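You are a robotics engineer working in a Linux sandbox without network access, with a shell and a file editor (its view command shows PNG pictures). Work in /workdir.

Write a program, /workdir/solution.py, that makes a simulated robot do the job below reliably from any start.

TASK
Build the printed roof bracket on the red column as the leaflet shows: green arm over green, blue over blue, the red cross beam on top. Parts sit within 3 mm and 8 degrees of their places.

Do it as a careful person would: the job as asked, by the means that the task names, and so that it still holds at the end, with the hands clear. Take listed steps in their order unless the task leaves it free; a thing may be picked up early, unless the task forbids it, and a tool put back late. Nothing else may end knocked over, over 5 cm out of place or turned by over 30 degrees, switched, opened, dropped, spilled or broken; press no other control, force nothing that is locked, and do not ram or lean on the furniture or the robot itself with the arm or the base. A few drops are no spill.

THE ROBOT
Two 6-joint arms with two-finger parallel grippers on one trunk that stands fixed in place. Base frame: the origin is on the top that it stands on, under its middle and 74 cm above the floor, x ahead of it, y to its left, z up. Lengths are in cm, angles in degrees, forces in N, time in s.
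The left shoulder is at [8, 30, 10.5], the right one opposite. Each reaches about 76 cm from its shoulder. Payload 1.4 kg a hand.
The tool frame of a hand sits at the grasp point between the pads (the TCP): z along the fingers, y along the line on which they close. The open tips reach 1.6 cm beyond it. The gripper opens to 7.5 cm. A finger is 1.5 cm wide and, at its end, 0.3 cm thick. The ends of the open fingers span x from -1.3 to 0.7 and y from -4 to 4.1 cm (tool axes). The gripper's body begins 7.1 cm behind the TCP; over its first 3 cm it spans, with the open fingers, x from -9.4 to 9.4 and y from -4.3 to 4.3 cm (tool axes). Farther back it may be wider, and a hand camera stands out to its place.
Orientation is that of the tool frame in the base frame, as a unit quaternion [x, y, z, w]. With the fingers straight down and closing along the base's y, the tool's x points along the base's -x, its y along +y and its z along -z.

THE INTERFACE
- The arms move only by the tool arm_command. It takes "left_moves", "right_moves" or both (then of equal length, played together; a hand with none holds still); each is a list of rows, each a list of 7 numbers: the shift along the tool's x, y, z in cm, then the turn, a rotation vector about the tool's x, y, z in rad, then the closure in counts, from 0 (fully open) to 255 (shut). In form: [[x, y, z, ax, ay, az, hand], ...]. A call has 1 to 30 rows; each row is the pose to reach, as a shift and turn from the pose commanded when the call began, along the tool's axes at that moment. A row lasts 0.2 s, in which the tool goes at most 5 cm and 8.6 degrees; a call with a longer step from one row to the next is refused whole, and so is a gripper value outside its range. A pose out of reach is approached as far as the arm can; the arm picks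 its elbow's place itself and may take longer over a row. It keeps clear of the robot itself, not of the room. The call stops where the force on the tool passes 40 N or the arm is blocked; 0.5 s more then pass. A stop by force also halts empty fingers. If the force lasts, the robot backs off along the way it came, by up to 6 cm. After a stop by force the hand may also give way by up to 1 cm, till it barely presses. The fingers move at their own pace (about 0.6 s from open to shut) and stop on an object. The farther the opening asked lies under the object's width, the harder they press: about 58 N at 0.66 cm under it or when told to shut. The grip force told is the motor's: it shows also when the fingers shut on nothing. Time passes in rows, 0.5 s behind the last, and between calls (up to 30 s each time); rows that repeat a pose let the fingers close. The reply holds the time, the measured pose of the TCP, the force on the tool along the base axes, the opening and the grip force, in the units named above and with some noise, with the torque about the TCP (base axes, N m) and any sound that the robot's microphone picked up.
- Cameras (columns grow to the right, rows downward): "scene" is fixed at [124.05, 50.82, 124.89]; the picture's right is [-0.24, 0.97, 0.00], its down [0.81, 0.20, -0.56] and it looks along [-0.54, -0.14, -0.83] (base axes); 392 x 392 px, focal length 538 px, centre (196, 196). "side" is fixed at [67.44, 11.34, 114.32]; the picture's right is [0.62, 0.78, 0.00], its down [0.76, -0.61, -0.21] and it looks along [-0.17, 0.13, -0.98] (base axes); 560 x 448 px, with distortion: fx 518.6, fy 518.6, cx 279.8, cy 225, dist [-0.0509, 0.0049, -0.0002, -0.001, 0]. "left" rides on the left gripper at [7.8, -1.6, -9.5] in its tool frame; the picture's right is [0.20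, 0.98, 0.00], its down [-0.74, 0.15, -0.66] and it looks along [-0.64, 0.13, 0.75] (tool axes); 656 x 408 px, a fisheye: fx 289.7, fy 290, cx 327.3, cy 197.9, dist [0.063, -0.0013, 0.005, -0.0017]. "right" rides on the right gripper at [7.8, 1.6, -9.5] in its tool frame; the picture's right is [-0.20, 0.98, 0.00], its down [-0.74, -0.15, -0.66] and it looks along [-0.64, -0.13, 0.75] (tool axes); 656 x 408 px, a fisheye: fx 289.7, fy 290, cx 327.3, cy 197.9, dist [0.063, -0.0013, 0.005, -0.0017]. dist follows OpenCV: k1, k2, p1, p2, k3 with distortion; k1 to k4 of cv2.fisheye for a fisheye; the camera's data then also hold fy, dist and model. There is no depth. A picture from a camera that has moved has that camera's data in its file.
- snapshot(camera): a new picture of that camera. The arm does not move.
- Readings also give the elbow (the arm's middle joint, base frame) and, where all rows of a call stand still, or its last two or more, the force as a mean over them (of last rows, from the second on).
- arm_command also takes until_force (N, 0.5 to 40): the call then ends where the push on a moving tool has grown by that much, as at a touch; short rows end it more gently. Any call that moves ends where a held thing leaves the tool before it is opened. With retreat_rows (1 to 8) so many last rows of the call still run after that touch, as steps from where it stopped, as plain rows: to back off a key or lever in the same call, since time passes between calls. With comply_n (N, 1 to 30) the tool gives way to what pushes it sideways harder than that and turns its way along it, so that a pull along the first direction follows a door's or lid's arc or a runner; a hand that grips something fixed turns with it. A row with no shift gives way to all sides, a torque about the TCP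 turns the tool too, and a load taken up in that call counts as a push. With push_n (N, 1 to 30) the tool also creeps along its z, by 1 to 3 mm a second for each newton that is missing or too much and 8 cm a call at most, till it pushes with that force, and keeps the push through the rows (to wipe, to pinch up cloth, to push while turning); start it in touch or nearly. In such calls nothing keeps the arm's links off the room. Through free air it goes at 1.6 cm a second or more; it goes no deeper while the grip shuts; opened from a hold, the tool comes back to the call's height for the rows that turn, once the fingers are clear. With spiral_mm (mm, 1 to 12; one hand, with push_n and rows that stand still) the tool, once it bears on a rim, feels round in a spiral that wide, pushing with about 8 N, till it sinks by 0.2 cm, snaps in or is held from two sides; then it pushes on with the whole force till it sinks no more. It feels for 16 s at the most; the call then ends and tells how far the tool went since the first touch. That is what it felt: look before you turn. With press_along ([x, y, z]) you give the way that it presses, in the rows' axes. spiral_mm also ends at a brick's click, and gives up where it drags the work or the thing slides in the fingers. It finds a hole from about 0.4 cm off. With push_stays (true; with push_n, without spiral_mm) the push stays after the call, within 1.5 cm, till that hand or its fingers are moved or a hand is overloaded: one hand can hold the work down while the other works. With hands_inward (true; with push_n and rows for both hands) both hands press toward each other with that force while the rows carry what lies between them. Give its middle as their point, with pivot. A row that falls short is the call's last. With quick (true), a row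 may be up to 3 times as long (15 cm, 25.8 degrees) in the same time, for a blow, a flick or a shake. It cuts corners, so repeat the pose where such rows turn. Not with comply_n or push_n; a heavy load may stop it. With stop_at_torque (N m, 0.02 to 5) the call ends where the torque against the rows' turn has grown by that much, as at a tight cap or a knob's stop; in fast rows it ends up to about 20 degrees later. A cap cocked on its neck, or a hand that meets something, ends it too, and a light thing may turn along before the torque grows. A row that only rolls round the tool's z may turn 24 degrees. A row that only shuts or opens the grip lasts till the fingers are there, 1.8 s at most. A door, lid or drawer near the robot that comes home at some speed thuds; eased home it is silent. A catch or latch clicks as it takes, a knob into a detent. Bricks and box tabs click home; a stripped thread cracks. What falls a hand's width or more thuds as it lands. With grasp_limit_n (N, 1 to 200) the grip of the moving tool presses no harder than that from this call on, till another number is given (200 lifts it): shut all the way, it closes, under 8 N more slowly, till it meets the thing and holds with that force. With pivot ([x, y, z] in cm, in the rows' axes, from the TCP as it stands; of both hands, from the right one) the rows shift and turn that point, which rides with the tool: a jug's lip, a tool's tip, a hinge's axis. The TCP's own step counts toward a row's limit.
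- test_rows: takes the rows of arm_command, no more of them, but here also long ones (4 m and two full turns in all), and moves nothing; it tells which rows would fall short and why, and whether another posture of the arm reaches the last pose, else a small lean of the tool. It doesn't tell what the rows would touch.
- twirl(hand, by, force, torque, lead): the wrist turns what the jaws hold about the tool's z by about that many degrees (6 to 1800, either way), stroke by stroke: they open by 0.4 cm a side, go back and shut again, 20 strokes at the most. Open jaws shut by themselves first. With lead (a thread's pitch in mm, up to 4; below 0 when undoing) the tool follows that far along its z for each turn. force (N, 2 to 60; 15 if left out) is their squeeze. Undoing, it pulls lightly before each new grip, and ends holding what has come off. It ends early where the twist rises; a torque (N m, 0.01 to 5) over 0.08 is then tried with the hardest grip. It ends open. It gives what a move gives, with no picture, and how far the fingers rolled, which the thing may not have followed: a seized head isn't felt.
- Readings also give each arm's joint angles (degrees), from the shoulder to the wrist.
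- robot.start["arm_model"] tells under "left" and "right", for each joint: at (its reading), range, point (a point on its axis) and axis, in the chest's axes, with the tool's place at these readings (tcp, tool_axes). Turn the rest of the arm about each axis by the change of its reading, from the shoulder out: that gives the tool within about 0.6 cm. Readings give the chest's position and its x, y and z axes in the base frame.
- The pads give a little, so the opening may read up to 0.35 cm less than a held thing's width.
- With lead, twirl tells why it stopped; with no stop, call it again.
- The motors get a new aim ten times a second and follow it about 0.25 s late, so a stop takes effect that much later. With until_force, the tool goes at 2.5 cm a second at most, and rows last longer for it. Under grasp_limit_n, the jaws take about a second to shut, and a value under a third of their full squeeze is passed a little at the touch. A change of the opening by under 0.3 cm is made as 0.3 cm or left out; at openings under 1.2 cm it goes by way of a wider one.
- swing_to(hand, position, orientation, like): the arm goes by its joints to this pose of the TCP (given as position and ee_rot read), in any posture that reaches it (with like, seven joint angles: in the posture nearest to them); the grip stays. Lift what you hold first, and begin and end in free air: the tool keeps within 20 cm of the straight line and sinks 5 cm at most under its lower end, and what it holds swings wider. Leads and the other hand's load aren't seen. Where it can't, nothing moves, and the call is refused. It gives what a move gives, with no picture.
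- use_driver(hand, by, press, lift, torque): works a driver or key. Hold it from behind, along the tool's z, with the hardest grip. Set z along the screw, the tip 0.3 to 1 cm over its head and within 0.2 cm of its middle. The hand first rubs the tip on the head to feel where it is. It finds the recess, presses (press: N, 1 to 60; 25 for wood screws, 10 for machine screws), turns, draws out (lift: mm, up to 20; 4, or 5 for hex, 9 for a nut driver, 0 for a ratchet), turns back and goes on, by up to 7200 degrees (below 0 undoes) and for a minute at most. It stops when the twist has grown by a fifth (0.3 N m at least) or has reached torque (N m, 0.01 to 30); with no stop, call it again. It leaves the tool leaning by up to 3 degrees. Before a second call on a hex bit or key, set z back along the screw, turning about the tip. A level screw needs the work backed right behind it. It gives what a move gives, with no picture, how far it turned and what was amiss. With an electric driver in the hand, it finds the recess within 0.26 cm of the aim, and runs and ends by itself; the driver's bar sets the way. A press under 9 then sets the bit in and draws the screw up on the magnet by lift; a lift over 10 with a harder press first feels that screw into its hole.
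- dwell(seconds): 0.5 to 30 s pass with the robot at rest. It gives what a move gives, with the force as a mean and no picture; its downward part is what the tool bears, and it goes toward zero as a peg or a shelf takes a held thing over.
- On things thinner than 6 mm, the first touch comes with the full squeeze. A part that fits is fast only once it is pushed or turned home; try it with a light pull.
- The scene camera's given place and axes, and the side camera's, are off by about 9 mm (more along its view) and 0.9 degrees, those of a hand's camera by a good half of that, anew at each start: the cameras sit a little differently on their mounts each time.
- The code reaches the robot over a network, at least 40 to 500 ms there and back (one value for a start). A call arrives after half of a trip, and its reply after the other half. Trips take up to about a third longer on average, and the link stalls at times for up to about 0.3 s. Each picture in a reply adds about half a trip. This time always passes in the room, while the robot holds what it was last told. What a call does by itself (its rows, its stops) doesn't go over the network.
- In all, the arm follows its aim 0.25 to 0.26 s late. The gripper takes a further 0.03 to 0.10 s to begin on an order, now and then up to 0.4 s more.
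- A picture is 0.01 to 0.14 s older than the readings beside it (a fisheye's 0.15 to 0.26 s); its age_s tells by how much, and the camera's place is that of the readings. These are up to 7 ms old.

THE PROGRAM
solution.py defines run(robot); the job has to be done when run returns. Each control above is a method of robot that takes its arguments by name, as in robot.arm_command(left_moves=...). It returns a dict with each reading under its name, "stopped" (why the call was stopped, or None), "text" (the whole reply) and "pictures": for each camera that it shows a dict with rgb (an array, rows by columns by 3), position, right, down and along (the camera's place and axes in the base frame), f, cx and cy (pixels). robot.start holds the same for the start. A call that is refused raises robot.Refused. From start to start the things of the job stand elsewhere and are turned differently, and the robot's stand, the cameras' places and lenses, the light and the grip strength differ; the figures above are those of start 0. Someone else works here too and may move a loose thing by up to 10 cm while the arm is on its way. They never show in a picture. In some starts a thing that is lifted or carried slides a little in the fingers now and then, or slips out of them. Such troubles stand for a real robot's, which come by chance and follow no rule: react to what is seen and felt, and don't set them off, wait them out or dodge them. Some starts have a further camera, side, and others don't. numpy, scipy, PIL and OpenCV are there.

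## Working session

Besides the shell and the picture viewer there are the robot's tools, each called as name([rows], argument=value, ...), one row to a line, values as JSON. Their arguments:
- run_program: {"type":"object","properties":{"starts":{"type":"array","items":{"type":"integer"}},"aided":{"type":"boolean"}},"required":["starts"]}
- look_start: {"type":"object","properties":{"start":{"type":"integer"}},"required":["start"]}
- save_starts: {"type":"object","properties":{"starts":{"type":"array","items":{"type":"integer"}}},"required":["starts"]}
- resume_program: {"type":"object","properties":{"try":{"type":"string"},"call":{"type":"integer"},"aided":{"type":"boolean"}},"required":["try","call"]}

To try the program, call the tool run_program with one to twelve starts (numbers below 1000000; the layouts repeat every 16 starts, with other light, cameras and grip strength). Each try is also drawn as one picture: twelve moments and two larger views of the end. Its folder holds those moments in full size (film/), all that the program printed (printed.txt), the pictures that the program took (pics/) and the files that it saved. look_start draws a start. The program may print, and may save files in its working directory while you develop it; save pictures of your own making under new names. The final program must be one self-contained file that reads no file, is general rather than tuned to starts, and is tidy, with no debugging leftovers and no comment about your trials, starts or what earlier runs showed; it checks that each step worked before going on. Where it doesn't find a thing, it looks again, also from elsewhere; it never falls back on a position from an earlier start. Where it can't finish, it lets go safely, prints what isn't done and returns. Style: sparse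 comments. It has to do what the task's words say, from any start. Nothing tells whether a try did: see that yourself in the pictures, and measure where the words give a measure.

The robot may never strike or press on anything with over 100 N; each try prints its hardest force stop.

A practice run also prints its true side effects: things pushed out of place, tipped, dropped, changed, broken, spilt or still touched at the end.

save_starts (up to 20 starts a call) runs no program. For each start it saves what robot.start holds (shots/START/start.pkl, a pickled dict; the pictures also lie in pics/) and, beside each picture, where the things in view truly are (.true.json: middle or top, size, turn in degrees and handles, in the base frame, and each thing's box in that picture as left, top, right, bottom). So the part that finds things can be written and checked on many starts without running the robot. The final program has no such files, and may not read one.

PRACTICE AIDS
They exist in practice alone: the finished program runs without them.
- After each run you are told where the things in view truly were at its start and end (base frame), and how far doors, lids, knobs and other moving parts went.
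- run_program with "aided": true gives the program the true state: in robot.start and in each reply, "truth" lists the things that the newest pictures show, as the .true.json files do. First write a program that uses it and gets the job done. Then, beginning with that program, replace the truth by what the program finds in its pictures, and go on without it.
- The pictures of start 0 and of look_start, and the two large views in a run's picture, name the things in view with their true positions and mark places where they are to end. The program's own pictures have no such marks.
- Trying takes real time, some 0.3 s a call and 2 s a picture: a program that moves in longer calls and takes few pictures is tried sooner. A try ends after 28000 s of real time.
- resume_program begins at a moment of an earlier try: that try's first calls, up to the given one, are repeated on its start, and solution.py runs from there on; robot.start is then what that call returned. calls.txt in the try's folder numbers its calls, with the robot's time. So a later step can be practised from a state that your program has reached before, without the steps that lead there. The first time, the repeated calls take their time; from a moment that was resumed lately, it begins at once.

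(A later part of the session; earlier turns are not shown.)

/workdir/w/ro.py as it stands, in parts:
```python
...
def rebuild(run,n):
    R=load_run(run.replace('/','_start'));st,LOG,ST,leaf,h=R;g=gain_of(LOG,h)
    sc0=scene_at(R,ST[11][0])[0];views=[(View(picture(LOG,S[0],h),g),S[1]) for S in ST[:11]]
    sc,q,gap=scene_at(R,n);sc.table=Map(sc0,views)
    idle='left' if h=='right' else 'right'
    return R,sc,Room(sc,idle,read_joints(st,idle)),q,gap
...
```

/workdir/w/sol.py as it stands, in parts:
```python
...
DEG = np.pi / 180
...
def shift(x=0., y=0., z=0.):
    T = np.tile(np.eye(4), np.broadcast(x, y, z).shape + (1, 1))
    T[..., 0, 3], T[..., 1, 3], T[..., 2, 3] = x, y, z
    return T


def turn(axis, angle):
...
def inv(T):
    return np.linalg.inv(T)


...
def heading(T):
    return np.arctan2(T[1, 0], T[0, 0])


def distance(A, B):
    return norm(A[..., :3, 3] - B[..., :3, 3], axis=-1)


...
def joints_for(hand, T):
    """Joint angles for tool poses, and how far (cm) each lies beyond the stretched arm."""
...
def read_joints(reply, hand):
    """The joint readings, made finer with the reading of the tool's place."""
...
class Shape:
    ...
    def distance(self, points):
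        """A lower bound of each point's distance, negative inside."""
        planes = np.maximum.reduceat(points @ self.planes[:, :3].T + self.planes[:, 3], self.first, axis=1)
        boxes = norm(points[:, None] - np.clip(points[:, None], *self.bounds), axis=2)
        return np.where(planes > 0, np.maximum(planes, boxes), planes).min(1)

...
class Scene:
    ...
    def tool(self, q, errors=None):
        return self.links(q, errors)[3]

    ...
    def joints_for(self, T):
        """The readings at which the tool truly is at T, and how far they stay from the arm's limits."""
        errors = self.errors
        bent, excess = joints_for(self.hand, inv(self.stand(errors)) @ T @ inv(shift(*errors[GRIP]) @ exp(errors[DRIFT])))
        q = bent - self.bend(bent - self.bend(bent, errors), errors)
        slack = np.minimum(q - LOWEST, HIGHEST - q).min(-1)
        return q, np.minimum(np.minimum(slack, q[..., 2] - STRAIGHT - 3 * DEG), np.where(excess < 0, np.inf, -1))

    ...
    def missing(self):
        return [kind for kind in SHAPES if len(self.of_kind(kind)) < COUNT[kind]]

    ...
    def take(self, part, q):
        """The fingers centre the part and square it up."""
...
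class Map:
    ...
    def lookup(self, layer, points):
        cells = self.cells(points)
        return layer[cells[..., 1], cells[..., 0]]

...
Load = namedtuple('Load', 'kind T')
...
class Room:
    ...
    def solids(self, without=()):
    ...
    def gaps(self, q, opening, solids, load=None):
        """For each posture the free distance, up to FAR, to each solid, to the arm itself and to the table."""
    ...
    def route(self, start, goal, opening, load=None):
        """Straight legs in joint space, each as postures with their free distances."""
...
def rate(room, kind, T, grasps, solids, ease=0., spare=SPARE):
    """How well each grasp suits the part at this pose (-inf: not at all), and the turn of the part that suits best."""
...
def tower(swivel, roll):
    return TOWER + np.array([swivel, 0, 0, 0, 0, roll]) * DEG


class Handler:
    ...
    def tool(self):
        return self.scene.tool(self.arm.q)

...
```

```bash
cd /workdir; cat w/ro.py; cat w/ev.sh; cat w/fakeall.sh; cat s/z_dev.py; cat s/build.sh
```

```text
from show import *
def rebuild(run,n):
    R=load_run(run.replace('/','_start'));st,LOG,ST,leaf,h=R;g=gain_of(LOG,h)
    sc0=scene_at(R,ST[11][0])[0];views=[(View(picture(LOG,S[0],h),g),S[1]) for S in ST[:11]]
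    sc,q,gap=scene_at(R,n);sc.table=Map(sc0,views)
    idle='left' if h=='right' else 'right'
    return R,sc,Room(sc,idle,read_joints(st,idle)),q,gap
if __name__=='__main__':
    R,sc,room,q,gap=rebuild('014/9',502)
    nxt=[S for S in R[2] if S[0]>502]
    p=min([p for p in sc.parts if 'arm' in p.kind or 'beam' in p.kind],key=lambda p:distance(p.T,sc.tool(q)))
    k=max(i for i in range(502) if R[1][i][1].get('grasp_limit_n'));q0=read_joints(R[1][k][2],R[4]);sc.take(p,q0);L=Load(p.kind,p.T)
    sol=room.solids();G=room.gaps(q[None],gap,sol,L)[0];print(p.kind,q//DEG,[(i,round(x,2)) for i,x in enumerate(G) if x<2.5],len(sol),[x.kind for x in sc.parts][:8])
    print((sc.tool(q)@p.T)[:3,3],sc.table.lookup(sc.table.room,(sc.tool(q)@p.T)[None,:3,3]))
    cv2.imwrite('a.png',np.clip(sc.table.room*12,0,255).astype(np.uint8).T[::-1,::-1])
# ev.sh run/start [from to] : main events
f=/workdir/runs/${1/\//_start}/dev.txt
grep -v "glide\|travel\|home\|gap\|tipped 0\|  look n=[0-9]* [^h]\|look n=[0-9]* $" $f | awk -v a=${2:-0} -v b=${3:-99999} '$1>=a && $1<=b && $1+0==$1' | sed 's/  */ /g' | cut -c1-${4:-130} | awk '{k=$0;sub(/^ ?[0-9]+ [0-9.]+/,"",k)} k!=p{print} {p=k}'
export OMP_NUM_THREADS=1 OPENBLAS_NUM_THREADS=1
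(python fake.py 0 1 2 3 4 5 6 7 > f0.txt 2>&1 & sleep 3; python fake.py 8 9 10 11 12 13 14 15 > f1.txt 2>&1; wait); cat f0.txt f1.txt | uniq -c | cut -c5-200


# ---------------------------------------------------------------- DEV
import pickle, time, traceback
np.set_printoptions(precision=2, suppress=True, linewidth=190)
_LOG, _TXT, _T = [], open('dev.txt', 'w'), [0.]
def dev(*a):
    print('%4d %6.1f' % (len(_LOG), _T[0]), *a, file=_TXT, flush=True)
class _Rec:
    def __init__(s, robot):
        s.r, s.start, s.Refused = robot, robot.start, robot.Refused
    def __getattr__(s, name):
        def call(**kw):
            try:
                r = getattr(s.r, name)(**kw)
            except s.r.Refused as e:
                _LOG.append((name, kw, e.args)); dev('REFUSED', name, e); raise
            _T[0] = r.get('time_s', _T[0])
            k = dict(r)
            if k.get('pictures'):
                k['pictures'] = {c: {**p, 'rgb': cv2.imencode('.png', p['rgb'])[1]} for c, p in k['pictures'].items()}
            _LOG.append((name, kw, k))
            if r.get('stopped') or r.get('sound') or r.get('sounds'): dev('STOPPED', r.get('stopped'), r.get('sound'), r.get('sounds'))
            return r
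        return call
def _wrap(cls, name, before=None, after=None):
    f = getattr(cls, name)
    def g(self, *a, **k):
        if before: before(self, *a, **k)
        r = f(self, *a, **k)
        if after: after(self, r, *a, **k)
        return r
    setattr(cls, name, g)
def _mm(e): return '[%s]' % ' '.join('%.1f' % x for x in e / np.array([.1, .1, .1, DEG, DEG, DEG]))
def _short(k): return 'P' if k == 'base' else ''.join(w[0] for w in k.split()[:2]).upper()
_STATES = []
def _looked(s, r, **k):
    sc = s.scene
    _STATES.append((len(_LOG), s.arm.q, s.arm.gap, sc.errors.copy(), [(p.kind, p.T, p.place, p is sc.held) for p in sc.parts]))
    odd = ['%s%s:%.2f/%d' % (_short(p.kind), '' if p.place is None else p.place, *v) for p, v in s.seen.items() if v[1] >= 15 and v[0] < .7]
    h = sc.held
    dev('  look n=%d' % len(sc.parts), 'held %.2f/%d %s' % (*s.seen[h], _mm(log(h.T @ inv(getattr(s, '_held0', h.T))))) if h else '', *odd)
def _fault(s, p):
    n = s.nominal(p.place)
    return _mm(log(inv(n) @ nearest_twin(p.kind, p.T, n)))
def _filled(s, r, i):
    if i in s.built():
        p = s.built()[i]
        dev('PLACED', i, p.kind, _fault(s, p), 'goal', _mm(log(inv(s.nominal(i)) @ s.goal(i))), s.seen.get(p))
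def _picked(s, r, part, *a):
    s._held0 = part.T; dev('  gap', s.arm.gap)
_wrap(Handler, 'look', after=_looked)
_wrap(Handler, 'pick', lambda s, p, g, *a: dev('PICK', *a, p.kind, p.T[:3, 3], 'grasp', g[:3, 3], 'lean %.0f' % (np.arcsin(-(p.T @ g)[2, 0]) / DEG), s.scene.joints_for(p.T @ g)[0] // DEG), _picked)
_wrap(Handler, 'put', lambda s, goal, *a, **k: dev('PUT', goal()[:3, 3], 'tilt %.0f' % (np.arccos(min(1, goal()[2, 2])) / DEG)))
_wrap(Handler, 'glide', after=lambda s, r, T, *a, **k: dev('    glide', _mm(np.r_[(s.tool() - T)[:3, 3], log(s.tool() @ inv(T))[3:]])))
_wrap(Handler, 'home_in', after=lambda s, r, T, *a: dev('    home %.2f' % (10 * r), _mm(np.r_[(s.tool() - T)[:3, 3], log(s.tool() @ inv(T))[3:]])))
_wrap(Arm, 'travel', after=lambda s, r, legs: dev('    travel', len(legs), 'free %.1f' % min(f.min() for q, f in legs), (s.q - s.wanted) / DEG))
_wrap(Handler, 'tipped', after=lambda s, r: dev('    tipped %.2f' % r))
_wrap(Handler, 'wiggle', after=lambda s, r, f: dev('WIGGLE', s.scene.held.kind, _mm(np.r_[(s.tool() @ s.scene.held.T - f)[:3, 3], 0, 0, 0])))
_wrap(Handler, 'drag', lambda s, p, c, pull: dev('DRAG', p.kind, p.T[:3, 3], 'r %.1f' % norm(p.T[:2, 3] - FOOT[s.arm.hand][:2]), pull, s.scene.joints_for(c)[0] // DEG, 'yaw %.0f' % ((heading(p.T) - np.arctan2(pull[1], pull[0])) / DEG % 180)))
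_wrap(Scene, 'adopt', after=lambda s, r, kind, *a: dev('ADOPT', r, kind, s.parts[-1].centre(), 'up', s.parts[-1].T[2, :3]))
_wrap(Handler, 'expect', after=lambda s, r, p, T: dev('EXPECT', p.kind, p in s.scene.parts, s.seen.get(p), p.centre() - T[:3, 3]))
_wrap(Builder, 'search', lambda s: dev('SEARCH', s.scene.missing()))
_wrap(Builder, 'audit', after=lambda s, r: dev('AUDIT', *['%d%s' % (p.place, _fault(s, p)) for p in s.faults()]))
_wrap(Builder, 'fill', after=_filled)
_wrap(Builder, '__init__', after=lambda s, r, robot: globals().update(_B=s))
_wrap(Setback, '__init__', lambda s, *a: dev('SETBACK', *a))
_run = run
def run(robot):
    t = time.process_time(), time.time()
    try:
        _run(_Rec(robot))
    except BaseException:
        dev(traceback.format_exc()); print(traceback.format_exc()[-400:])
    finally:
        print('calls', len(_LOG), 'looks', len(_STATES), 'sim %.0f cpu %.0f real %.0f' % (_T[0], time.process_time() - t[0], time.time() - t[1]))
        pickle.dump((robot.start, _LOG, _STATES, _B.scene.leaflet, _B.arm.hand), open('log.pkl', 'wb'))
        if _B.scene.of_kind('base'):
            for i, p in sorted(_B.built().items()): dev('END', i, p.kind, _fault(_B, p))
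#!/bin/bash
# build.sh [final] : concatenates the modules into solution.py (with the dev hooks unless "final")
cd /workdir
python - "$@" <<'PY'
import glob,sys
src='\n\n\n'.join(open(f).read().rstrip('\n') for f in sorted(glob.glob('s/[a-y]_*.py')))+'\n'
for extra in sys.argv[1:]:
    if extra!='final': src+='\n\n'+open(extra).read()
if 'final' not in sys.argv: src+=open('s/z_dev.py').read()
compile(src,'solution.py','exec');open('solution.py','w').write(src);print(src.count('\n'),'lines')
PY
```

```bash
cd /workdir; cat s/c_scene.py
```

```text
# ---------------------------------------------------------------- what the robot knows

# Errors of the arm and its camera, estimated together with the poses of the parts.
STAND, OFFSETS, SAG, GRIP, DRIFT, MOUNT, BLUR = (slice(*s) for s in
                                                 ((0, 3), (3, 8), (8, 13), (13, 16), (16, 22), (22, 28), (28, 29)))
DOUBT = np.r_[1., np.array([1.5, 1.5, 2, 2, 3, 3, 3, 1, 1, 1, .7, .5]) * DEG, .25, .15, .25,
              [.1] * 3, [.15 * DEG] * 3, .35, .35, .7, [.35 * DEG] * 3, .2]
ERRORS = len(DOUBT)
Fit = namedtuple('Fit', 'errors poses cov expected matched bare')


def spread(T, shifts, turns):
    """The covariance of a pose whose doubts are given along the outer axes."""
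    A = np.kron(np.eye(2), T[:3, :3].T)
    return A @ np.diag(np.r_[shifts, np.multiply(turns, DEG)] ** 2) @ A.T


def lying(T):
    return T, spread(T, (1.5, 1.5, .015), (.12, .12, 12))


def anyhow(T):
    return T, spread(T, (.5, .5, .5), (7, 7, 7))


class Part:
    def __init__(self, kind, T):
        self.kind, self.T, self.shapes = kind, T, SHAPES[kind]
        self.place = None
        self.support = 0
        self.lead = 0

    def centre(self):
        return apply(self.T, self.shapes[0].centre[None])[0]

    def upright(self):
        return self.T[2, 2] > .99


def symmetries(kind):
    turns = QUARTER[::4 // FOLDS[kind]]
    return turns + [S @ shift(z=2) @ DOWN for S in turns] if kind == 'cross beam' else turns


def nearest_twin(kind, T, near):
    return max((T @ S for S in symmetries(kind)), key=lambda A: (A[:3, :3] * near[:3, :3]).sum())


def misfit(kind, T, goal):
    error = log(inv(goal) @ nearest_twin(kind, T, goal))
    return norm(error[:3]), norm(error[3:])


class Scene:
    """A Kalman filter over the arm's errors and the parts' poses, fed with outlines in the hand's pictures."""

    def __init__(self, hand, mount):
        self.hand, self.mount = hand, mount
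        self.errors, self.cov = np.zeros(ERRORS), np.diag(DOUBT ** 2)
        self.parts, self.held = [], None
        self.leaflet, self.table = None, None
        self.dropped, self.last_seen = set(), {}
        self.last_q = None

    def stand(self, errors):
        foot = shift(*FOOT[self.hand][:2])
        return foot @ exp(np.r_[0, 0, errors[STAND], 0]) @ inv(foot)

    def bend(self, q, errors):
        return np.concatenate([0 * q[..., :1], errors[OFFSETS] + errors[SAG] * gravity_load(self.hand, q)], -1)

    def links(self, q, errors=None):
        errors = self.errors if errors is None else errors
        frames = [self.stand(errors) @ T for T in links(self.hand, q + self.bend(q, errors))]
        return frames[:3] + [frames[3] @ shift(*errors[GRIP]) @ exp(errors[DRIFT])]

    def tool(self, q, errors=None):
        return self.links(q, errors)[3]

    def camera_mount(self, errors=None):
        return self.mount @ exp((self.errors if errors is None else errors)[MOUNT])

    def camera(self, q):
        return self.tool(q) @ self.camera_mount()

    def joints_for(self, T):
        """The readings at which the tool truly is at T, and how far they stay from the arm's limits."""
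        errors = self.errors
        bent, excess = joints_for(self.hand, inv(self.stand(errors)) @ T @ inv(shift(*errors[GRIP]) @ exp(errors[DRIFT])))
        q = bent - self.bend(bent - self.bend(bent, errors), errors)
        slack = np.minimum(q - LOWEST, HIGHEST - q).min(-1)
        return q, np.minimum(np.minimum(slack, q[..., 2] - STRAIGHT - 3 * DEG), np.where(excess < 0, np.inf, -1))

    def sensitivity(self, q, errors):
        back = inv(self.tool(q, errors))
        return np.array([log(back @ self.tool(q, errors + 1e-5 * e)) for e in np.eye(ERRORS)]).T / 1e-5

    def uncertainty(self, q):
        J = self.sensitivity(q, self.errors)[:3]
        return np.sqrt(np.trace(J @ self.cov[:ERRORS, :ERRORS] @ J.T))

    def of_kind(self, kind):
        return [p for p in self.parts if p.kind == kind]

    def loose(self):
        return [p for p in self.parts if p.place is None and p.kind != 'base' and p is not self.held]

    def slot(self, part):
        first = ERRORS + 6 * self.parts.index(part)
        return slice(first, first + 6)

    def reset(self, part, T, cov):
        if part not in self.parts:
            self.parts.append(part)
            self.cov = np.pad(self.cov, (0, 6))
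        s = self.slot(part)
        self.cov[s], self.cov[:, s] = 0, 0
        part.T, self.cov[s, s] = T, cov

    def loosen(self, part, shifts, turns):
        s = self.slot(part)
        self.cov[s, s] += spread(part.T, shifts, turns)

    def tie(self, part, anchor, relative, shifts, turns):
        """Takes in that the part sits on the anchor as it should, within the given play."""
        H = np.zeros((6, len(self.cov)))
        H[:, self.slot(part)], H[:, self.slot(anchor)] = np.eye(6), -adjoint(inv(relative))
        gain = self.cov @ H.T @ inv(H @ self.cov @ H.T + spread(np.eye(4), shifts, turns))
        x = -gain @ log(inv(anchor.T @ relative) @ part.T)
        self.errors, self.cov = self.errors + x[:ERRORS], self.cov - gain @ H @ self.cov
        self.cov = (self.cov + self.cov.T) / 2
        for p in self.parts:
            p.T = p.T @ exp(x[self.slot(p)])

    def fixed(self, part):
        """Whether the part is in the hand or in the bracket, and so can't just have been moved away."""
        return part is self.held or part.place is not None or (
            part.kind == 'base' and any(p.place is not None for p in self.parts))

    def missing(self):
        return [kind for kind in SHAPES if len(self.of_kind(kind)) < COUNT[kind]]

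    def forget(self, part, hint=True):
        if hint:
            self.last_seen[part.kind] = part.T[:3, 3]
        self.cov = np.delete(np.delete(self.cov, self.slot(part), 0), self.slot(part), 1)
        self.parts.remove(part)
        if part is self.held:
            self.held = None

    def take(self, part, q):
        """The fingers centre the part and square it up."""
        T = inv(self.tool(q)) @ part.T
        axis = T[:3, np.abs(T[1, :3]).argmax()]
        skew = np.cross(axis * np.sign(axis[1]), (0, 1, 0))
        T = exp(np.r_[0, 0, 0, skew]) @ T
        peg = np.sign(inv(T)[0, 3]) * (part.shapes[0].high[0] - PEG_INSET)
        T[1, 3] -= T[1] @ ((peg, 0, 1.2, 1) if 'arm' in part.kind else (0, 0, 0, 1))
        more = 1 + 10 * norm(skew)
        self.reset(part, T, spread(T, (.1 * more, .03 * more, .1 * more), (.6 + 40 * abs(skew[0]), 1.5 * more, .6)))
        self.held, part.place = part, None

    def wander(self, q):
        """The arm's remaining error is much the same in like postures, and new in others."""
        keep = 0. if self.last_q is None else np.exp(-norm(q - self.last_q) / (40 * DEG))
        self.errors[DRIFT] *= keep
        self.cov[DRIFT] *= keep
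        self.cov[:, DRIFT] *= keep
        self.cov[DRIFT, DRIFT] += np.diag((1.03 - keep ** 2) * DOUBT[DRIFT] ** 2)
        self.last_q = q

    def bodies(self, q, gap, errors=None, poses=None):
        """All that the camera may see, in its frame."""
        from_tool = inv(self.camera_mount(errors))
        from_table = from_tool @ inv(self.tool(q, errors))
        bodies = [Body(shape, (from_tool if p is self.held else from_table) @ (poses[p] if poses else p.T), p)
                  for p in self.parts for shape in p.shapes]
        bodies += [Body(shape, from_tool @ shift(y=side * gap / 2), 'finger') for side, shape in FINGERS.items()]
        bodies.append(Body(PALM, from_tool, None))
        return bodies if self.leaflet is None else bodies + [Body(LEAFLET, from_table @ self.leaflet, None)]

    def fit(self, view, q, gap, fresh, skip, earlier=None):
        """Fits the picture. Parts in `fresh` start from a pose and covariance of their own."""
        cov, means = self.cov.copy(), {p: p.T for p in self.parts}
        for part, (T, own) in fresh.items():
            s = self.slot(part)
            cov[s], cov[:, s] = 0, 0
            means[part], cov[s, s] = T, own
        prior, x, doubt = inv(cov), np.zeros(len(cov)), cov
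        if earlier:
            x[:ERRORS] = earlier.errors - self.errors
            doubt = cov.copy()
            doubt[:ERRORS], doubt[:, :ERRORS] = 0, 0
            doubt[:ERRORS, :ERRORS] = earlier.cov[:ERRORS, :ERRORS] + cov[:ERRORS, :ERRORS] / 25
            for part in set(earlier.poses).intersection(self.parts).difference(fresh):
                x[self.slot(part)] = log(inv(means[part]) @ earlier.poses[part])
        arm = np.zeros((6, len(x)))
        arm[:, :ERRORS] = adjoint(inv(self.camera_mount())) @ self.sensitivity(q, self.errors + x[:ERRORS])
        needed, widest = {}, np.inf
        for limit in (40, 20, 10, 5, 2.5, 2, 1.5):
            if limit > 2 * widest:
                continue
            errors = self.errors + x[:ERRORS]
            poses = {p: means[p] @ exp(x[self.slot(p)]) for p in self.parts}
            bodies = self.bodies(q, gap, errors, poses)
            which = [i for i, b in enumerate(bodies) if b.part is not None and b.part not in skip]
            edges, colours = view.outline(bodies, which) if which else (None, [])
            if not len(colours):
                return Fit(errors, poses, cov, {}, {}, {})
            P = edges.rays * edges.depths[:, None]
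            pull = edges.normals * (view.f / edges.depths)[:, None]
            J, reach, weight = np.zeros((len(P), len(x))), np.zeros(len(P)), np.zeros(len(P))
            for i in np.unique(edges.body):
                part, mine = bodies[i].part, edges.body == i
                moves = np.zeros_like(arm) if part == 'finger' or part is self.held else -arm
                moves[:, MOUNT] -= np.eye(6)
                if part != 'finger':
                    moves[:, self.slot(part)] = adjoint(bodies[i].T)
                rows = np.c_[pull[mine], np.cross(P[mine], pull[mine])]
                J[mine] = rows @ moves
                if i not in needed:
                    variance = ((rows @ (moves @ doubt @ moves.T)) * rows).sum(1).max()
                    needed[i] = np.clip(3 * np.sqrt(variance), 2.5, 14 if part in fresh and part is not self.held else 40)
                reach[mine] = min(limit, needed[i])
                weight[mine] = min(1, 40 / mine.sum())
            widest = max(needed.values())
            J[:, BLUR] = 1
            if reach.max() > 4:
                offset, found = view.rough_border(edges, colours, reach)
            else:
                offset, found = view.fine_border(edges, colours, reach.max())
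            miss = errors[BLUR] - offset - J @ x
            for _ in range(5):
                trust = found * weight / (1 + ((miss + J @ x) / np.maximum(.5, .3 * reach)) ** 2) / (reach / 3) ** 2
                trust[1:] *= .4 * ~found[0]
                information = prior + J.T @ (J * trust.sum(0)[:, None])
                x = -np.linalg.solve(information, J.T @ (trust * miss).sum(0))
        good = (found & (np.abs(miss + J @ x) < 1)).any(0)
        wood = view.across(view.labels, edges, [-3.])[:, 0] == WOOD
        owners = [bodies[i].part for i in edges.body]
        counts = [{p: int(sum(f for o, f in zip(owners, flags) if o is p)) for p in set(owners)}
                  for flags in (np.ones(len(P)), good, wood)]
        return Fit(self.errors + x[:ERRORS], {p: means[p] @ exp(x[self.slot(p)]) for p in self.parts},
                   inv(information), *counts)

    def observe(self, view, q, gap, fresh=None, fingers=False, search=True):
        """Takes in a picture; returns for each part the share and number of its edge samples that fit."""
        self.wander(q)
        fresh, skip = dict(fresh or {}), set() if fingers else {'finger'}
        fit = self.fit(view, q, gap, fresh, skip)
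        fit = self.follow_strays(view, q, gap, fit, fresh, skip)
        for _ in range(2 if search else 0):
            new = self.find_new(view, q, gap, fit, skip)
            if not new:
                break
            fresh.update({p: lying(p.T) for p in new})
            fit = self.fit(view, q, gap, fresh, skip, fit)
            fit = self.weigh_rivals(view, q, gap, fit, fresh, skip)
            wrong = [p for p in new if share(fit, p) < .55 or fit.expected.get(p, 0) < 15]
            fresh.update({p: lying(fit.poses[p]) for p in new})
            outdated = [p for p in self.parts if p not in new and not self.fixed(p) and any(
                n.kind == p.kind and (distance(fit.poses[n], fit.poses[p]) < 2 or (COUNT[p.kind] == 1 and p in skip))
                for n in new if n not in wrong)]
            for part in wrong + outdated:
                self.forget(part, hint=False)
                fresh.pop(part, None)
            fit = self.fit(view, q, gap, fresh, skip, fit)
            if len(wrong) == len(new):
                break
        fit = self.weigh_rivals(view, q, gap, fit, fresh, skip)
        self.errors, self.cov = fit.errors, fit.cov
        for part in self.parts:
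            part.T = fit.poses[part]
            part.support += fit.matched.get(part, 0)
        return {p: (0. if p in skip else share(fit, p), fit.expected.get(p, 99 * (p in skip))) for p in self.parts}

    def follow_strays(self, view, q, gap, fit, fresh, skip):
        """Parts that don't fit may have shifted a little; else they are left out, or are gone."""
        strays = [p for p in self.parts if fit.expected.get(p, 0) >= 15 and share(fit, p) < .45]
        if all(p.place is None for p in strays):
            strays = [p for p in strays if p.kind != 'base' or not self.fixed(p)]
        if not strays:
            return fit
        trial = {p: self.slid(p.T) if p is self.held else lying(p.T) if p.upright() and p.T[2, 3] < .3 else anyhow(p.T)
                 for p in strays}
        other = self.fit(view, q, gap, {**fresh, **trial}, skip, fit)
        for part in strays:
            if share(other, part) > max(.6, share(fit, part) + .25) and other.expected[part] >= 25:
                fresh[part] = other.poses[part], trial[part][1]
            elif fit.bare[part] > .65 * fit.expected[part] and not self.fixed(part):
                self.forget(part)
                fresh.pop(part, None)
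            elif share(fit, part) < .33:
                skip.add(part)
        return self.fit(view, q, gap, fresh, skip, fit)

    @staticmethod
    def slid(T):
        return T, spread(T, (.6, .06, .6), (2, 10, 2))

    def find_new(self, view, q, gap, fit, skip):
        camera = self.tool(q, fit.errors) @ self.camera_mount(fit.errors)
        foot = FOOT[self.hand][:2]
        bodies = [b for b in self.bodies(q, gap, fit.errors, fit.poses)
                  if b.part not in skip or b.part == 'finger' or self.fixed(b.part)]

        def in_reach(p):
            return norm(p[:2] - foot) < 86 and p[0] > -12

        top = TopView(view, camera, bodies, camera[:2, 3], min(70, 3 * camera[2, 3] + 10))
        new = [Part(kind, T) for kind, T in top.find(in_reach)
               if kind not in self.dropped and sum(map(self.fixed, self.of_kind(kind))) < COUNT[kind]]
        for part in new:
            self.reset(part, *lying(part.T))
        return new

    def weigh_rivals(self, view, q, gap, fit, fresh, skip):
        """A block looks much the same after a quarter turn; the most telling picture so far decides."""
        trial = {p: lying(fit.poses[p] @ QUARTER[1]) for p in self.loose()
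                 if p.kind == 'block' and p.lead < 25 and fit.expected.get(p, 0) >= 15}
        other = self.fit(view, q, gap, {**fresh, **trial}, skip, fit) if trial else fit
        turned = {}
        for part in trial:
            now, then = merit(fit, part), merit(other, part)
            if abs(then - now) > part.lead and max(now, then) > 0:
                part.lead = abs(then - now)
                if then > now:
                    turned[part] = lying(other.poses[part])
        fresh.update(turned)
        return self.fit(view, q, gap, fresh, skip, fit) if turned else fit

    def adopt(self, kind, poses, looks):
        """Takes in a part at that one of the poses whose outline suits the pictures best, if any does."""
        part, distinct, results = Part(kind, np.eye(4)), [], []
        for T in poses:
            if all(misfit(kind, T, other)[1] > 15 * DEG for other in distinct):
                distinct.append(T)
        others = set(self.parts) | {'finger'}
        self.reset(part, *anyhow(part.T))
        for T in distinct[:8]:
            own, fits = spread(T, (.15, .15, .15), (5, 5, 5)), []
            for look in looks * 2:
                fits.append(self.fit(*look, {part: (T, own + spread(T, (.07, .07, .07), (1, 1, 1)))}, others))
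                T, own = fits[-1].poses[part], fits[-1].cov[self.slot(part), self.slot(part)]
            fits = fits[len(looks):]
            results.append((sum(merit(f, part) for f in fits), np.mean([share(f, part) for f in fits]), T))
        _, fitting, T = max(results, key=lambda result: result[0], default=(0, 0, None))
        if fitting < .55:
            self.forget(part, hint=False)
            return False
        part.T = T = nearest_twin(kind, T, np.eye(4))
        self.reset(part, *(lying(levelled(T)) if part.upright() and T[2, 3] < .3 else anyhow(T)))
        for look in looks:
            self.observe(*look, search=False)
        return True


class Map:
    """The table top and the leaflet, from pictures taken all round."""
    CELL, HALF = .5, 170

    def __init__(self, scene, views):
        self.centre = FOOT[scene.hand][:2] + (15, 0)
        self.views = [(view, inv(scene.camera(q))) for view, q in views]
        wood = self.votes(0, lambda v: np.where(v.labels == WOOD, 1., -.6 * np.isin(v.labels, (GREY, OTHER))))
        top = wood > .1
        for part in scene.parts:
            corners = self.cells(apply(part.T, part.shapes[0].corners))
            top |= grow(cv2.fillConvexPoly(np.zeros(top.shape, np.uint8), cv2.convexHull(corners), 1), 6)
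        inner = ~grow(grow(~grow(top, 2), 2), 4)
        _, index, stats, _ = cv2.connectedComponentsWithStats(inner.astype(np.uint8))
        homes = [index[y, x] for p in scene.parts for x, y in self.cells(p.T[None, :3, 3]) if index[y, x]]
        self.room = cv2.distanceTransform(np.isin(index, homes).astype(np.uint8), cv2.DIST_L2, 5) * self.CELL

    def cells(self, points):
        return np.clip(np.round((points[..., :2] - self.centre) / self.CELL) + self.HALF, 0, 2 * self.HALF).astype(np.int32)

    def lookup(self, layer, points):
        cells = self.cells(points)
        return layer[cells[..., 1], cells[..., 0]]

    def votes(self, z, opinion):
        points, total, count = grid(self.centre, self.HALF, z, self.CELL), 0, 1
        for view, to_camera in self.views:
            P = apply(to_camera, points)
            seen = (view.sample(view.valid, P) > 0) & (view.sample(view.labels, P) != DARK)
            total, count = total + seen * view.sample(opinion(view).astype(np.float32), P), count + seen
        return total / count

    def find_leaflet(self):
        def paper(view):
            return np.where(view.white, 1., -1.5 * (view.labels == WOOD))

        along = np.r_[-20.5, np.arange(-18, 19, 4), 20.5, -21.5, 21.5, -24, 24]
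        weights = np.r_[2, np.ones(10), 2, -2, -2, -1, -1]
        rows = [(apply(LEAFLET_LEAN, box(along, [0], [s])), weights) for s in (.8, 7, 14, 21, 28)]
        rows += [(box(along[:12], [y], [0]), -np.ones(12)) for y in (-.6, -2)]
        layers = [self.votes(points[0, 2], paper) for points, _ in rows]
        best, score = shift(*self.centre), 0
        for span, step, sweep, angle in ((66, 2, 180, 6), (2.5, .5, 6, 1.5), (.6, .2, 1.5, .5)):
            moves, score = np.arange(-span, span + .01, step), -np.inf
            offsets = box(moves, moves, [0])[:, None]
            for T in best @ turn(Z, np.arange(-sweep, sweep + .01, angle) * DEG):
                total = sum(self.lookup(layer, apply(T, points) + offsets) @ w for layer, (points, w) in zip(layers, rows))
                if total.max() > score:
                    score, best = total.max(), shift(*offsets[total.argmax(), 0]) @ T
        return best, score


def share(fit, part):
    return fit.matched.get(part, 0) / max(1, fit.expected.get(part, 0))


def merit(fit, part):
    return 2 * fit.matched.get(part, 0) - fit.expected.get(part, 0)
```

```bash
cd /workdir/w; cat ed.py; bash ev.sh 014/9 470 560 170 | head -40
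```

```text
def sub(p,a,b):
    p='/workdir/'+p;s=open(p).read();assert s.count(a)==1,(p,a,s.count(a));open(p,'w').write(s.replace(a,b))
def between(p,a,b,new):
    p='/workdir/'+p;s=open(p).read();i=s.index(a);j=s.index(b,i+1) if b else len(s);open(p,'w').write(s[:i]+new+s[j:])
A,B,C,D,E,F,G,Z='s/a_geometry.py s/b_vision.py s/c_scene.py s/d_room.py s/e_arm.py s/f_hand.py s/g_job.py s/z_dev.py'.split()
 476 896.3 PUT [47.99 30.33 12.7 ]
 478 900.5 look n=15 held 0.93/101 [-0.5 0.6 0.1 -0.1 -0.9 0.7]
 482 905.4 look n=15 held 0.98/98 [-0.4 0.6 0.2 -0.5 -0.8 0.8]
 490 914.6 PLACED 7 long green arm [-2.0 -0.0 0.2 -0.1 -0.7 0.5] goal [-1.7 -0.0 0.2 -0.0 0.0 0.2] (1.0, 105)
 490 914.6 PICK 0.8 cross beam [54.85 46.09 -0.02] grasp [-3.7 0. 1.96] lean 30 [ 20. 32. 89. 28. -6. -14.]
 502 939.9 PUT [27.52 21.35 0. ]
 502 939.9 SETBACK no free way
 502 939.9 PUT [26.03 20.47 0. ]
 502 939.9 SETBACK no free way
 502 939.9 PUT [23.17 -4.32 0. ]
 502 939.9 SETBACK no free way
 502 939.9 PUT [22.58 -3.59 0. ]
 502 939.9 SETBACK no free way
 502 939.9 PUT [25.83 20.69 0. ]
 502 939.9 SETBACK no free way
 502 939.9 PUT [22.26 -5.57 0. ]
 502 939.9 SETBACK no free way
 502 939.9 PUT [29.95 23.01 0. ]
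 505 980.1 look n=15 held 0.90/316 [-0.2 0.3 0.3 0.1 -0.0 0.4]
 512 990.8 DRAG block [61.45 40.49 1.51] r 56.4 [-3.76 1.37 0. ] [14. 44. 78. 19. -3. 83.]
 513 994.3 SETBACK no free way
 513 994.3 DRAG block [61.45 40.49 1.51] r 56.4 [-2.95 -0.52 0. ] [14. 41. 87. 9. 5. 92.]
 513 994.3 SETBACK no free way
 513 994.3 DRAG block [61.45 40.49 1.51] r 56.4 [-2.99 0.26 0. ] [ 12. 38. 95. 0. 6. 103.]
 513 994.3 SETBACK no free way
 513 994.3 DRAG block [61.45 40.49 1.51] r 56.4 [-2.99 0.26 0. ] [13. 41. 83. 17. 5. 93.]
 513 994.3 SETBACK no free way
 513 994.3 DRAG block [61.45 40.49 1.51] r 56.4 [-2.95 -0.52 0. ] [ 13. 39. 92. 7. 5. 102.]
 513 994.3 SETBACK no free way
 513 994.3 DRAG block [61.45 40.49 1.51] r 56.4 [-3.76 1.37 0. ] [14. 44. 78. 19. -3. 83.]
 513 994.3 SETBACK no free way
 513 994.3 DRAG block [61.45 40.49 1.51] r 56.4 [-2.99 0.26 0. ] [13. 41. 83. 17. 5. 93.]
 513 994.3 SETBACK no free way
 513 994.3 PICK long blue arm [32.17 9.48 0.01] grasp [-9.7 0. 2.26] lean 30 [-61. -1. 129. 40. 27. 63.]
 527 1044.2 PUT [47.97 30.3 12.69]
 529 1048.5 look n=15 held 0.97/29 [-0.4 -0.1 -0.4 -0.1 0.2 -0.0]
 533 1055.3 look n=15 held 0.95/20 [0.1 0.1 -0.0 -0.0 -0.0 0.1] B:0.59/22
 541 1073.0 WIGGLE long blue arm [1.1 -0.4 -0.2 0.0 0.0 0.0]
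 546 1078.1 PLACED 8 long blue arm [-1.0 0.3 0.2 -0.7 -0.1 0.6] goal [-0.0 0.6 0.1 -0.0 -0.0 0.4] (0.9714285714285714, 70)
 546 1078.1 PICK block [43.89 -1.91 -0.01] grasp [0. 0.11 2.45] lean -37 [ -57. 48. 73. 54. 37. -100.]
```

```bash
cd /workdir/w; cat show.py; cat > ro2.py <<'EOF'
from ro import *
import time
R,sc,room,q,gap=rebuild('014/9',502)
p=min([p for p in sc.parts if 'arm' in p.kind or 'beam' in p.kind],key=lambda p:distance(p.T,sc.tool(q)))
k=max(i for i in range(502) if R[1][i][1].get('grasp_limit_n'));q0=read_joints(R[1][k][2],R[4]);sc.take(p,q0);L=Load(p.kind,p.T)
for xy in [(27.52,21.35),(23.17,-4.32),(22.58,-3.59),(25.83,20.69)]:
  for yaw in (0,20,40,60):
    T=shift(*xy)@turn(Z,yaw*DEG)
    s,tw=rate(room,p.kind,T,inv(p.T)[None],room.solids(),.15)
    if s[0]==-np.inf: continue
    g=sc.joints_for(shift(z=3.5)@T@tw[0]@inv(p.T))[0]
    t=time.time()
    try: r=len(room.route(q,g,gap,L))
    except Setback: r=None
    print(xy,yaw,g//DEG,r,'%.1f'%(time.time()-t),room.gaps(g[None],gap,room.solids(),L).min(), sc.table.lookup(sc.table.room,T[None,:3,3]))
EOF
python ro2.py
```

```text
# show.py RUN [-s scale] [-c x0,y0,x1,y1] [-n] idx... : pictures at the given log lengths with the believed outlines
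from load import *
import argparse
def load_run(run):
    d=glob.glob(f'/workdir/runs/{run}*')[0] if not os.path.isdir(f'/workdir/runs/{run}') else f'/workdir/runs/{run}'
    return pickle.load(open(d+'/log.pkl','rb'))
def picture(LOG,n,hand):
    p=dict(LOG[n-1][2]['pictures'][hand]);p['rgb']=cv2.imdecode(p['rgb'],1);return p
def gain_of(LOG,hand):
    n=next(i for i,l in enumerate(LOG) if l[0]=='snapshot');return white_balance(picture(LOG,n+1,hand))
def scene_at(R,n,before=False):
    st,LOG,ST,leaf,h=R
    S=[s for s in ST if s[0]<=n-before][-1]
    sc=Scene(h,inv(read_pose(st,h))@camera_pose(st['pictures'][h]));sc.leaflet=leaf;sc.errors=S[3].copy()
    for k,T,place,held in S[4]:
        p=Part(k,T);p.place=place;sc.reset(p,T,spread(T,(.1,.1,.1),(1,1,1)))
        if held: sc.held=p
    r=[l[2] for l in LOG[:n] if isinstance(l[2],dict) and h+'_position' in l[2]][-1]
    return sc,read_joints(r,h),r[h+'_finger_gap']
if __name__=='__main__':
    a=argparse.ArgumentParser();a.add_argument('run');a.add_argument('idx',nargs='+',type=int);a.add_argument('-s',type=float,default=1.)
    a.add_argument('-c',default=None);a.add_argument('-n',action='store_true');a.add_argument('-k',type=int,default=2);a=a.parse_args()
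    R=load_run(a.run);g=gain_of(R[1],R[4]);ims=[]
    for n in a.idx:
        sc,q,gap=scene_at(R,n);v=View(picture(R[1],n,R[4]),g)
        im=cv2.resize(np.clip(v.image,0,255).astype(np.uint8)[:,:,::-1],None,fx=a.s,fy=a.s,interpolation=cv2.INTER_CUBIC) if a.n else overlay(v,sc,q,gap,a.s)
        if a.c: x0,y0,x1,y1=[int(int(x)*a.s) for x in a.c.split(',')];im=im[y0:y1,x0:x1]
        im=np.ascontiguousarray(im);cv2.putText(im,str(n),(4,16),0,.5,(255,255,0),1);ims.append(im)
    sheet(ims,min(a.k,len(ims)))
(27.52, 21.35) 0 [-33. -31. 145.  40.  15.  26.] None 25.1 1.2393776899347217 [10.19]
(27.52, 21.35) 20 [-39. -23. 139.  47.  25.  52.] None 24.7 1.2573165530772823 [10.19]
(27.52, 21.35) 40 [-42. -13. 132.  56.  29.  77.] None 25.4 2.1513254705877265 [10.19]
(27.52, 21.35) 60 [-42.  -3. 124.  66.  29. 100.] None 24.7 2.7930243385033764 [10.19]
(23.17, -4.32) 0 [-75.  17. 100.  53.  28.  69.] None 23.8 1.1724899772704627 [14.18]
(23.17, -4.32) 20 [-75.  27.  87.  69.  29.  92.] None 24.9 2.4548643362826863 [14.18]
(23.17, -4.32) 40 [-51.  23.  92.  64. -31. -92.] None 24.6 3.0 [14.18]
(23.17, -4.32) 60 [-52.  15. 104.  48. -29. -68.] None 25.8 2.6787924436158455 [14.18]
(22.58, -3.59) 0 [-76.  16. 102.  53.  28.  70.] None 26.4 0.5981063720140788 [14.18]
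(22.58, -3.59) 20 [-76.  25.  89.  68.  29.  93.] None 25.7 2.566809458280477 [14.18]
(22.58, -3.59) 40 [-51.  21.  95.  63. -31. -92.] None 26.8 3.0 [14.18]
(22.58, -3.59) 60 [-52.  13. 107.  48. -29. -68.] None 25.3 1.959657639154968 [14.18]
(25.83, 20.69) 0 [-38. -34. 146.  44.  18.  31.] None 24.8 1.0510141836226612 [10.69]
(25.83, 20.69) 20 [-44. -24. 140.  50.  26.  57.] None 26.0 1.0604409868409121 [10.69]
(25.83, 20.69) 40 [-47. -14. 133.  59.  29.  82.] None 25.9 1.8072221479240844 [10.69]
(25.83, 20.69) 60 [-46.  -4. 125.  68.  28. 104.] None 23.2 2.4466650199599007 [10.69]
```

```bash
cd /workdir/w; cat > ro2.py <<'EOF'
from ro import *
import time
np.set_printoptions(precision=2,suppress=True,linewidth=200)
R,sc,room,q,gap=rebuild('014/9',502)
p=min([p for p in sc.parts if 'arm' in p.kind or 'beam' in p.kind],key=lambda p:distance(p.T,sc.tool(q)))
k=max(i for i in range(502) if R[1][i][1].get('grasp_limit_n'));q0=read_joints(R[1][k][2],R[4]);sc.take(p,q0);L=Load(p.kind,p.T)
sol=room.solids()
for i,s in enumerate(sol): print(i,s.shape.colour,s.T[:3,3],end='; ')
print()
print(sc.missing(),sc.last_seen, sc.leaflet[:3,3],heading(sc.leaflet)/DEG)
for z in range(0,24,3):
    g,sl=sc.joints_for(shift(z=z)@sc.tool(q))
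    G=room.gaps(g[None],gap,sol,L)[0];print(z,g//DEG,sl//DEG,[(i,round(x,2)) for i,x in enumerate(G) if x<2.5])
for a in (20,0,-30):
  g=tower(a,0);G=room.gaps(g[None],gap,sol,L)[0];print(a,(sc.tool(g)@p.T)[:3,3],[(i,round(x,2)) for i,x in enumerate(G) if x<2.5])
EOF
python ro2.py
```

```text
0 0 [0. 0. 0.]; 1 0 [0. 0. 0.]; 2 0 [0. 0. 0.]; 3 0 [0. 0. 0.]; 4 0 [0. 0. 0.]; 5 3 [44.86 33.99 11.5 ]; 6 3 [50.5   5.21  0.01]; 7 3 [43.09 15.41 -0.01]; 8 3 [43.88 -1.91 -0.01]; 9 3 [51.64 33.39 11.49]; 10 2 [47.96 30.31  7.31]; 11 3 [44.29 27.17 11.49]; 12 4 [47.95 30.27 12.69]; 13 5 [32.17  9.47  0.01]; 14 5 [47.99 30.26  9.12]; 15 4 [47.98 30.32  9.08]; 16 3 [51.15 26.6  11.5 ]; 17 3 [61.45 40.48  1.52]; 18 6 [47.96 30.31  0.08]; 19 1 [47.96 30.31  0.08]; 20 6 [37.   47.94  0.  ]; 
[] {} [37.   47.94  0.  ] 49.5
0 [ 19.  30.  79.  43.  -6. -14.] 44.0 [(20, np.float64(1.15))]
3 [ 19.  30.  73.  49.  -6. -14.] 38.0 [(12, np.float64(2.43)), (15, np.float64(2.03)), (20, np.float64(1.14))]
6 [ 19.  30.  66.  56.  -6. -14.] 31.0 [(9, np.float64(1.9)), (12, np.float64(-0.39)), (15, np.float64(2.07)), (20, np.float64(1.16))]
9 [ 19.  32.  56.  64.  -6. -14.] 23.0 [(9, np.float64(2.09)), (12, np.float64(-0.92)), (20, np.float64(1.23))]
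12 [ 19.  36.  43.  74.  -6. -14.] 13.0 [(12, np.float64(1.26)), (20, np.float64(0.7))]
15 [ 19.  48.  13.  92.  -6. -14.] -58.0 [(20, np.float64(-0.23))]
18 [ 19.  45.  13.  94.  -6. -14.] -58.0 [(20, np.float64(0.08))]
21 [ 19.  43.  13.  96.  -6. -14.] -58.0 [(20, np.float64(0.38))]
20 [35.02 40.57 29.06] []
0 [36.85 29.86 29.09] []
-30 [32.58 14.24 29.04] []
```

```bash
cd /workdir/w; cat > ro3.py <<'EOF'
from ro import *
import time
R,sc,room,q,gap=rebuild('014/9',502)
p=min([p for p in sc.parts if 'arm' in p.kind or 'beam' in p.kind],key=lambda p:distance(p.T,sc.tool(q)))
k=max(i for i in range(502) if R[1][i][1].get('grasp_limit_n'));q0=read_joints(R[1][k][2],R[4]);sc.take(p,q0);L=Load(p.kind,p.T)
sol=room.solids()
for n in (1,5,20,100,400):
    Q=q+np.random.randn(n,6)*.1
    t=time.time();room.gaps(Q,gap,sol,L);print(n,time.time()-t)
EOF
OMP_NUM_THREADS=1 python ro3.py; grep -c "no free way" ../runs/014*/dev.txt; cat fake.py
```

```text
1 0.0025076866149902344
5 0.003644227981567383
20 0.008024454116821289
100 0.025321006774902344
400 0.08723998069763184
../runs/014_start0/dev.txt:0
../runs/014_start1/dev.txt:0
../runs/014_start2/dev.txt:1
../runs/014_start3/dev.txt:0
../runs/014_start4/dev.txt:0
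../runs/014_start5/dev.txt:1
../runs/014_start6/dev.txt:0
../runs/014_start7/dev.txt:0
../runs/014_start8/dev.txt:1
../runs/014_start9/dev.txt:13
# kinematic stand-in (no pictures): checks planning and job logic on the true layouts
from p1 import *
class Fake:
    class Refused(Exception): pass
    def __init__(s,st): s.start=st;s.n=0;s.rows=0
def make(s):
    sc,room,base=true_scene(s);st=pickle.load(open(f'/workdir/shots/{s}/start.pkl','rb'))
    b=Builder.__new__(Builder);b.scene,b.room,b.handled,b.seen=sc,room,Counter(),{};b.gain=None;b.jams=Counter();b.view=View(st['pictures'][sc.hand],np.ones(3,np.float32));b.setbacks=Counter();b.lane=None;b.regrip=b.doubtful=False;b.tipped=lambda:0;b.left_as_is=set()
    class A(Arm):
        def play(a,aims,**k):
            a.robot.n+=1;a.robot.rows+=len(aims)
            T=links(a.hand,np.vstack([a.aim,aims]))[3];d=log(inv(T[:-1])@T[1:])
            assert norm(d[:,:3],axis=1).max()<4.9 and norm(d[:,3:],axis=1).max()<8.5*DEG,d
            a.aim=a.q=np.array(aims[-1]);a.gap=7.5*(1-a.closure/255) if a.closure<255 else a.width
        def get_in_step(a): a.in_step=True
    b.arm=A(Fake(st),sc.hand);b.arm.width=0;b.arm.q=b.arm.aim=b.arm.wanted=tower(0,0)
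    m=Map.__new__(Map);m.centre=FOOT[sc.hand][:2]+(15,0);P=grid(m.centre,m.HALF,0,m.CELL)
    sg=1 if sc.hand=='left' else -1;n=np.array([1,-sg,0])/2**.5
    edge=max(apply(p.T,p.shapes[0].corners).dot(n).max() for p in sc.parts)+3
    m.room=np.clip(edge-2-P@n,0,None);sc.table=m
    b.survey=lambda:None
    def look(**k): b.seen={p:(1,99) for p in sc.parts}
    b.look=look;pick=b.pick
    def pk(p,g,*a): b.arm.width=span(p.kind,g)-.1;b.trace.append(sol_short(p.kind)+('~' if a and a[0]>.81 else '*' if a else ''));pick(p,g,*a)
    drag=b.drag
    def dg(p,c,pull): b.arm.width=0;b.trace.append('d%s%.0f-%.0f'%(sol_short(p.kind),norm(p.T[:2,3]-FOOT[sc.hand][:2]),norm(pull)));drag(p,c,pull)
    b.drag=dg
    b.pick=pk;b.trace=[]
    return b
def sol_short(k): return ''.join(w[0] for w in k.split()[:2]).upper()
if __name__=='__main__':
  for s in map(int,sys.argv[1:]):
    t=time.time();b=make(s)
    try: b.build()
    except (Stuck,Setback) as e: print('STUCK',e)
    print(s,' '.join(b.trace),'calls',b.arm.robot.n,'rows',b.arm.robot.rows,'t%.0f'%(time.time()-t),flush=True)
```

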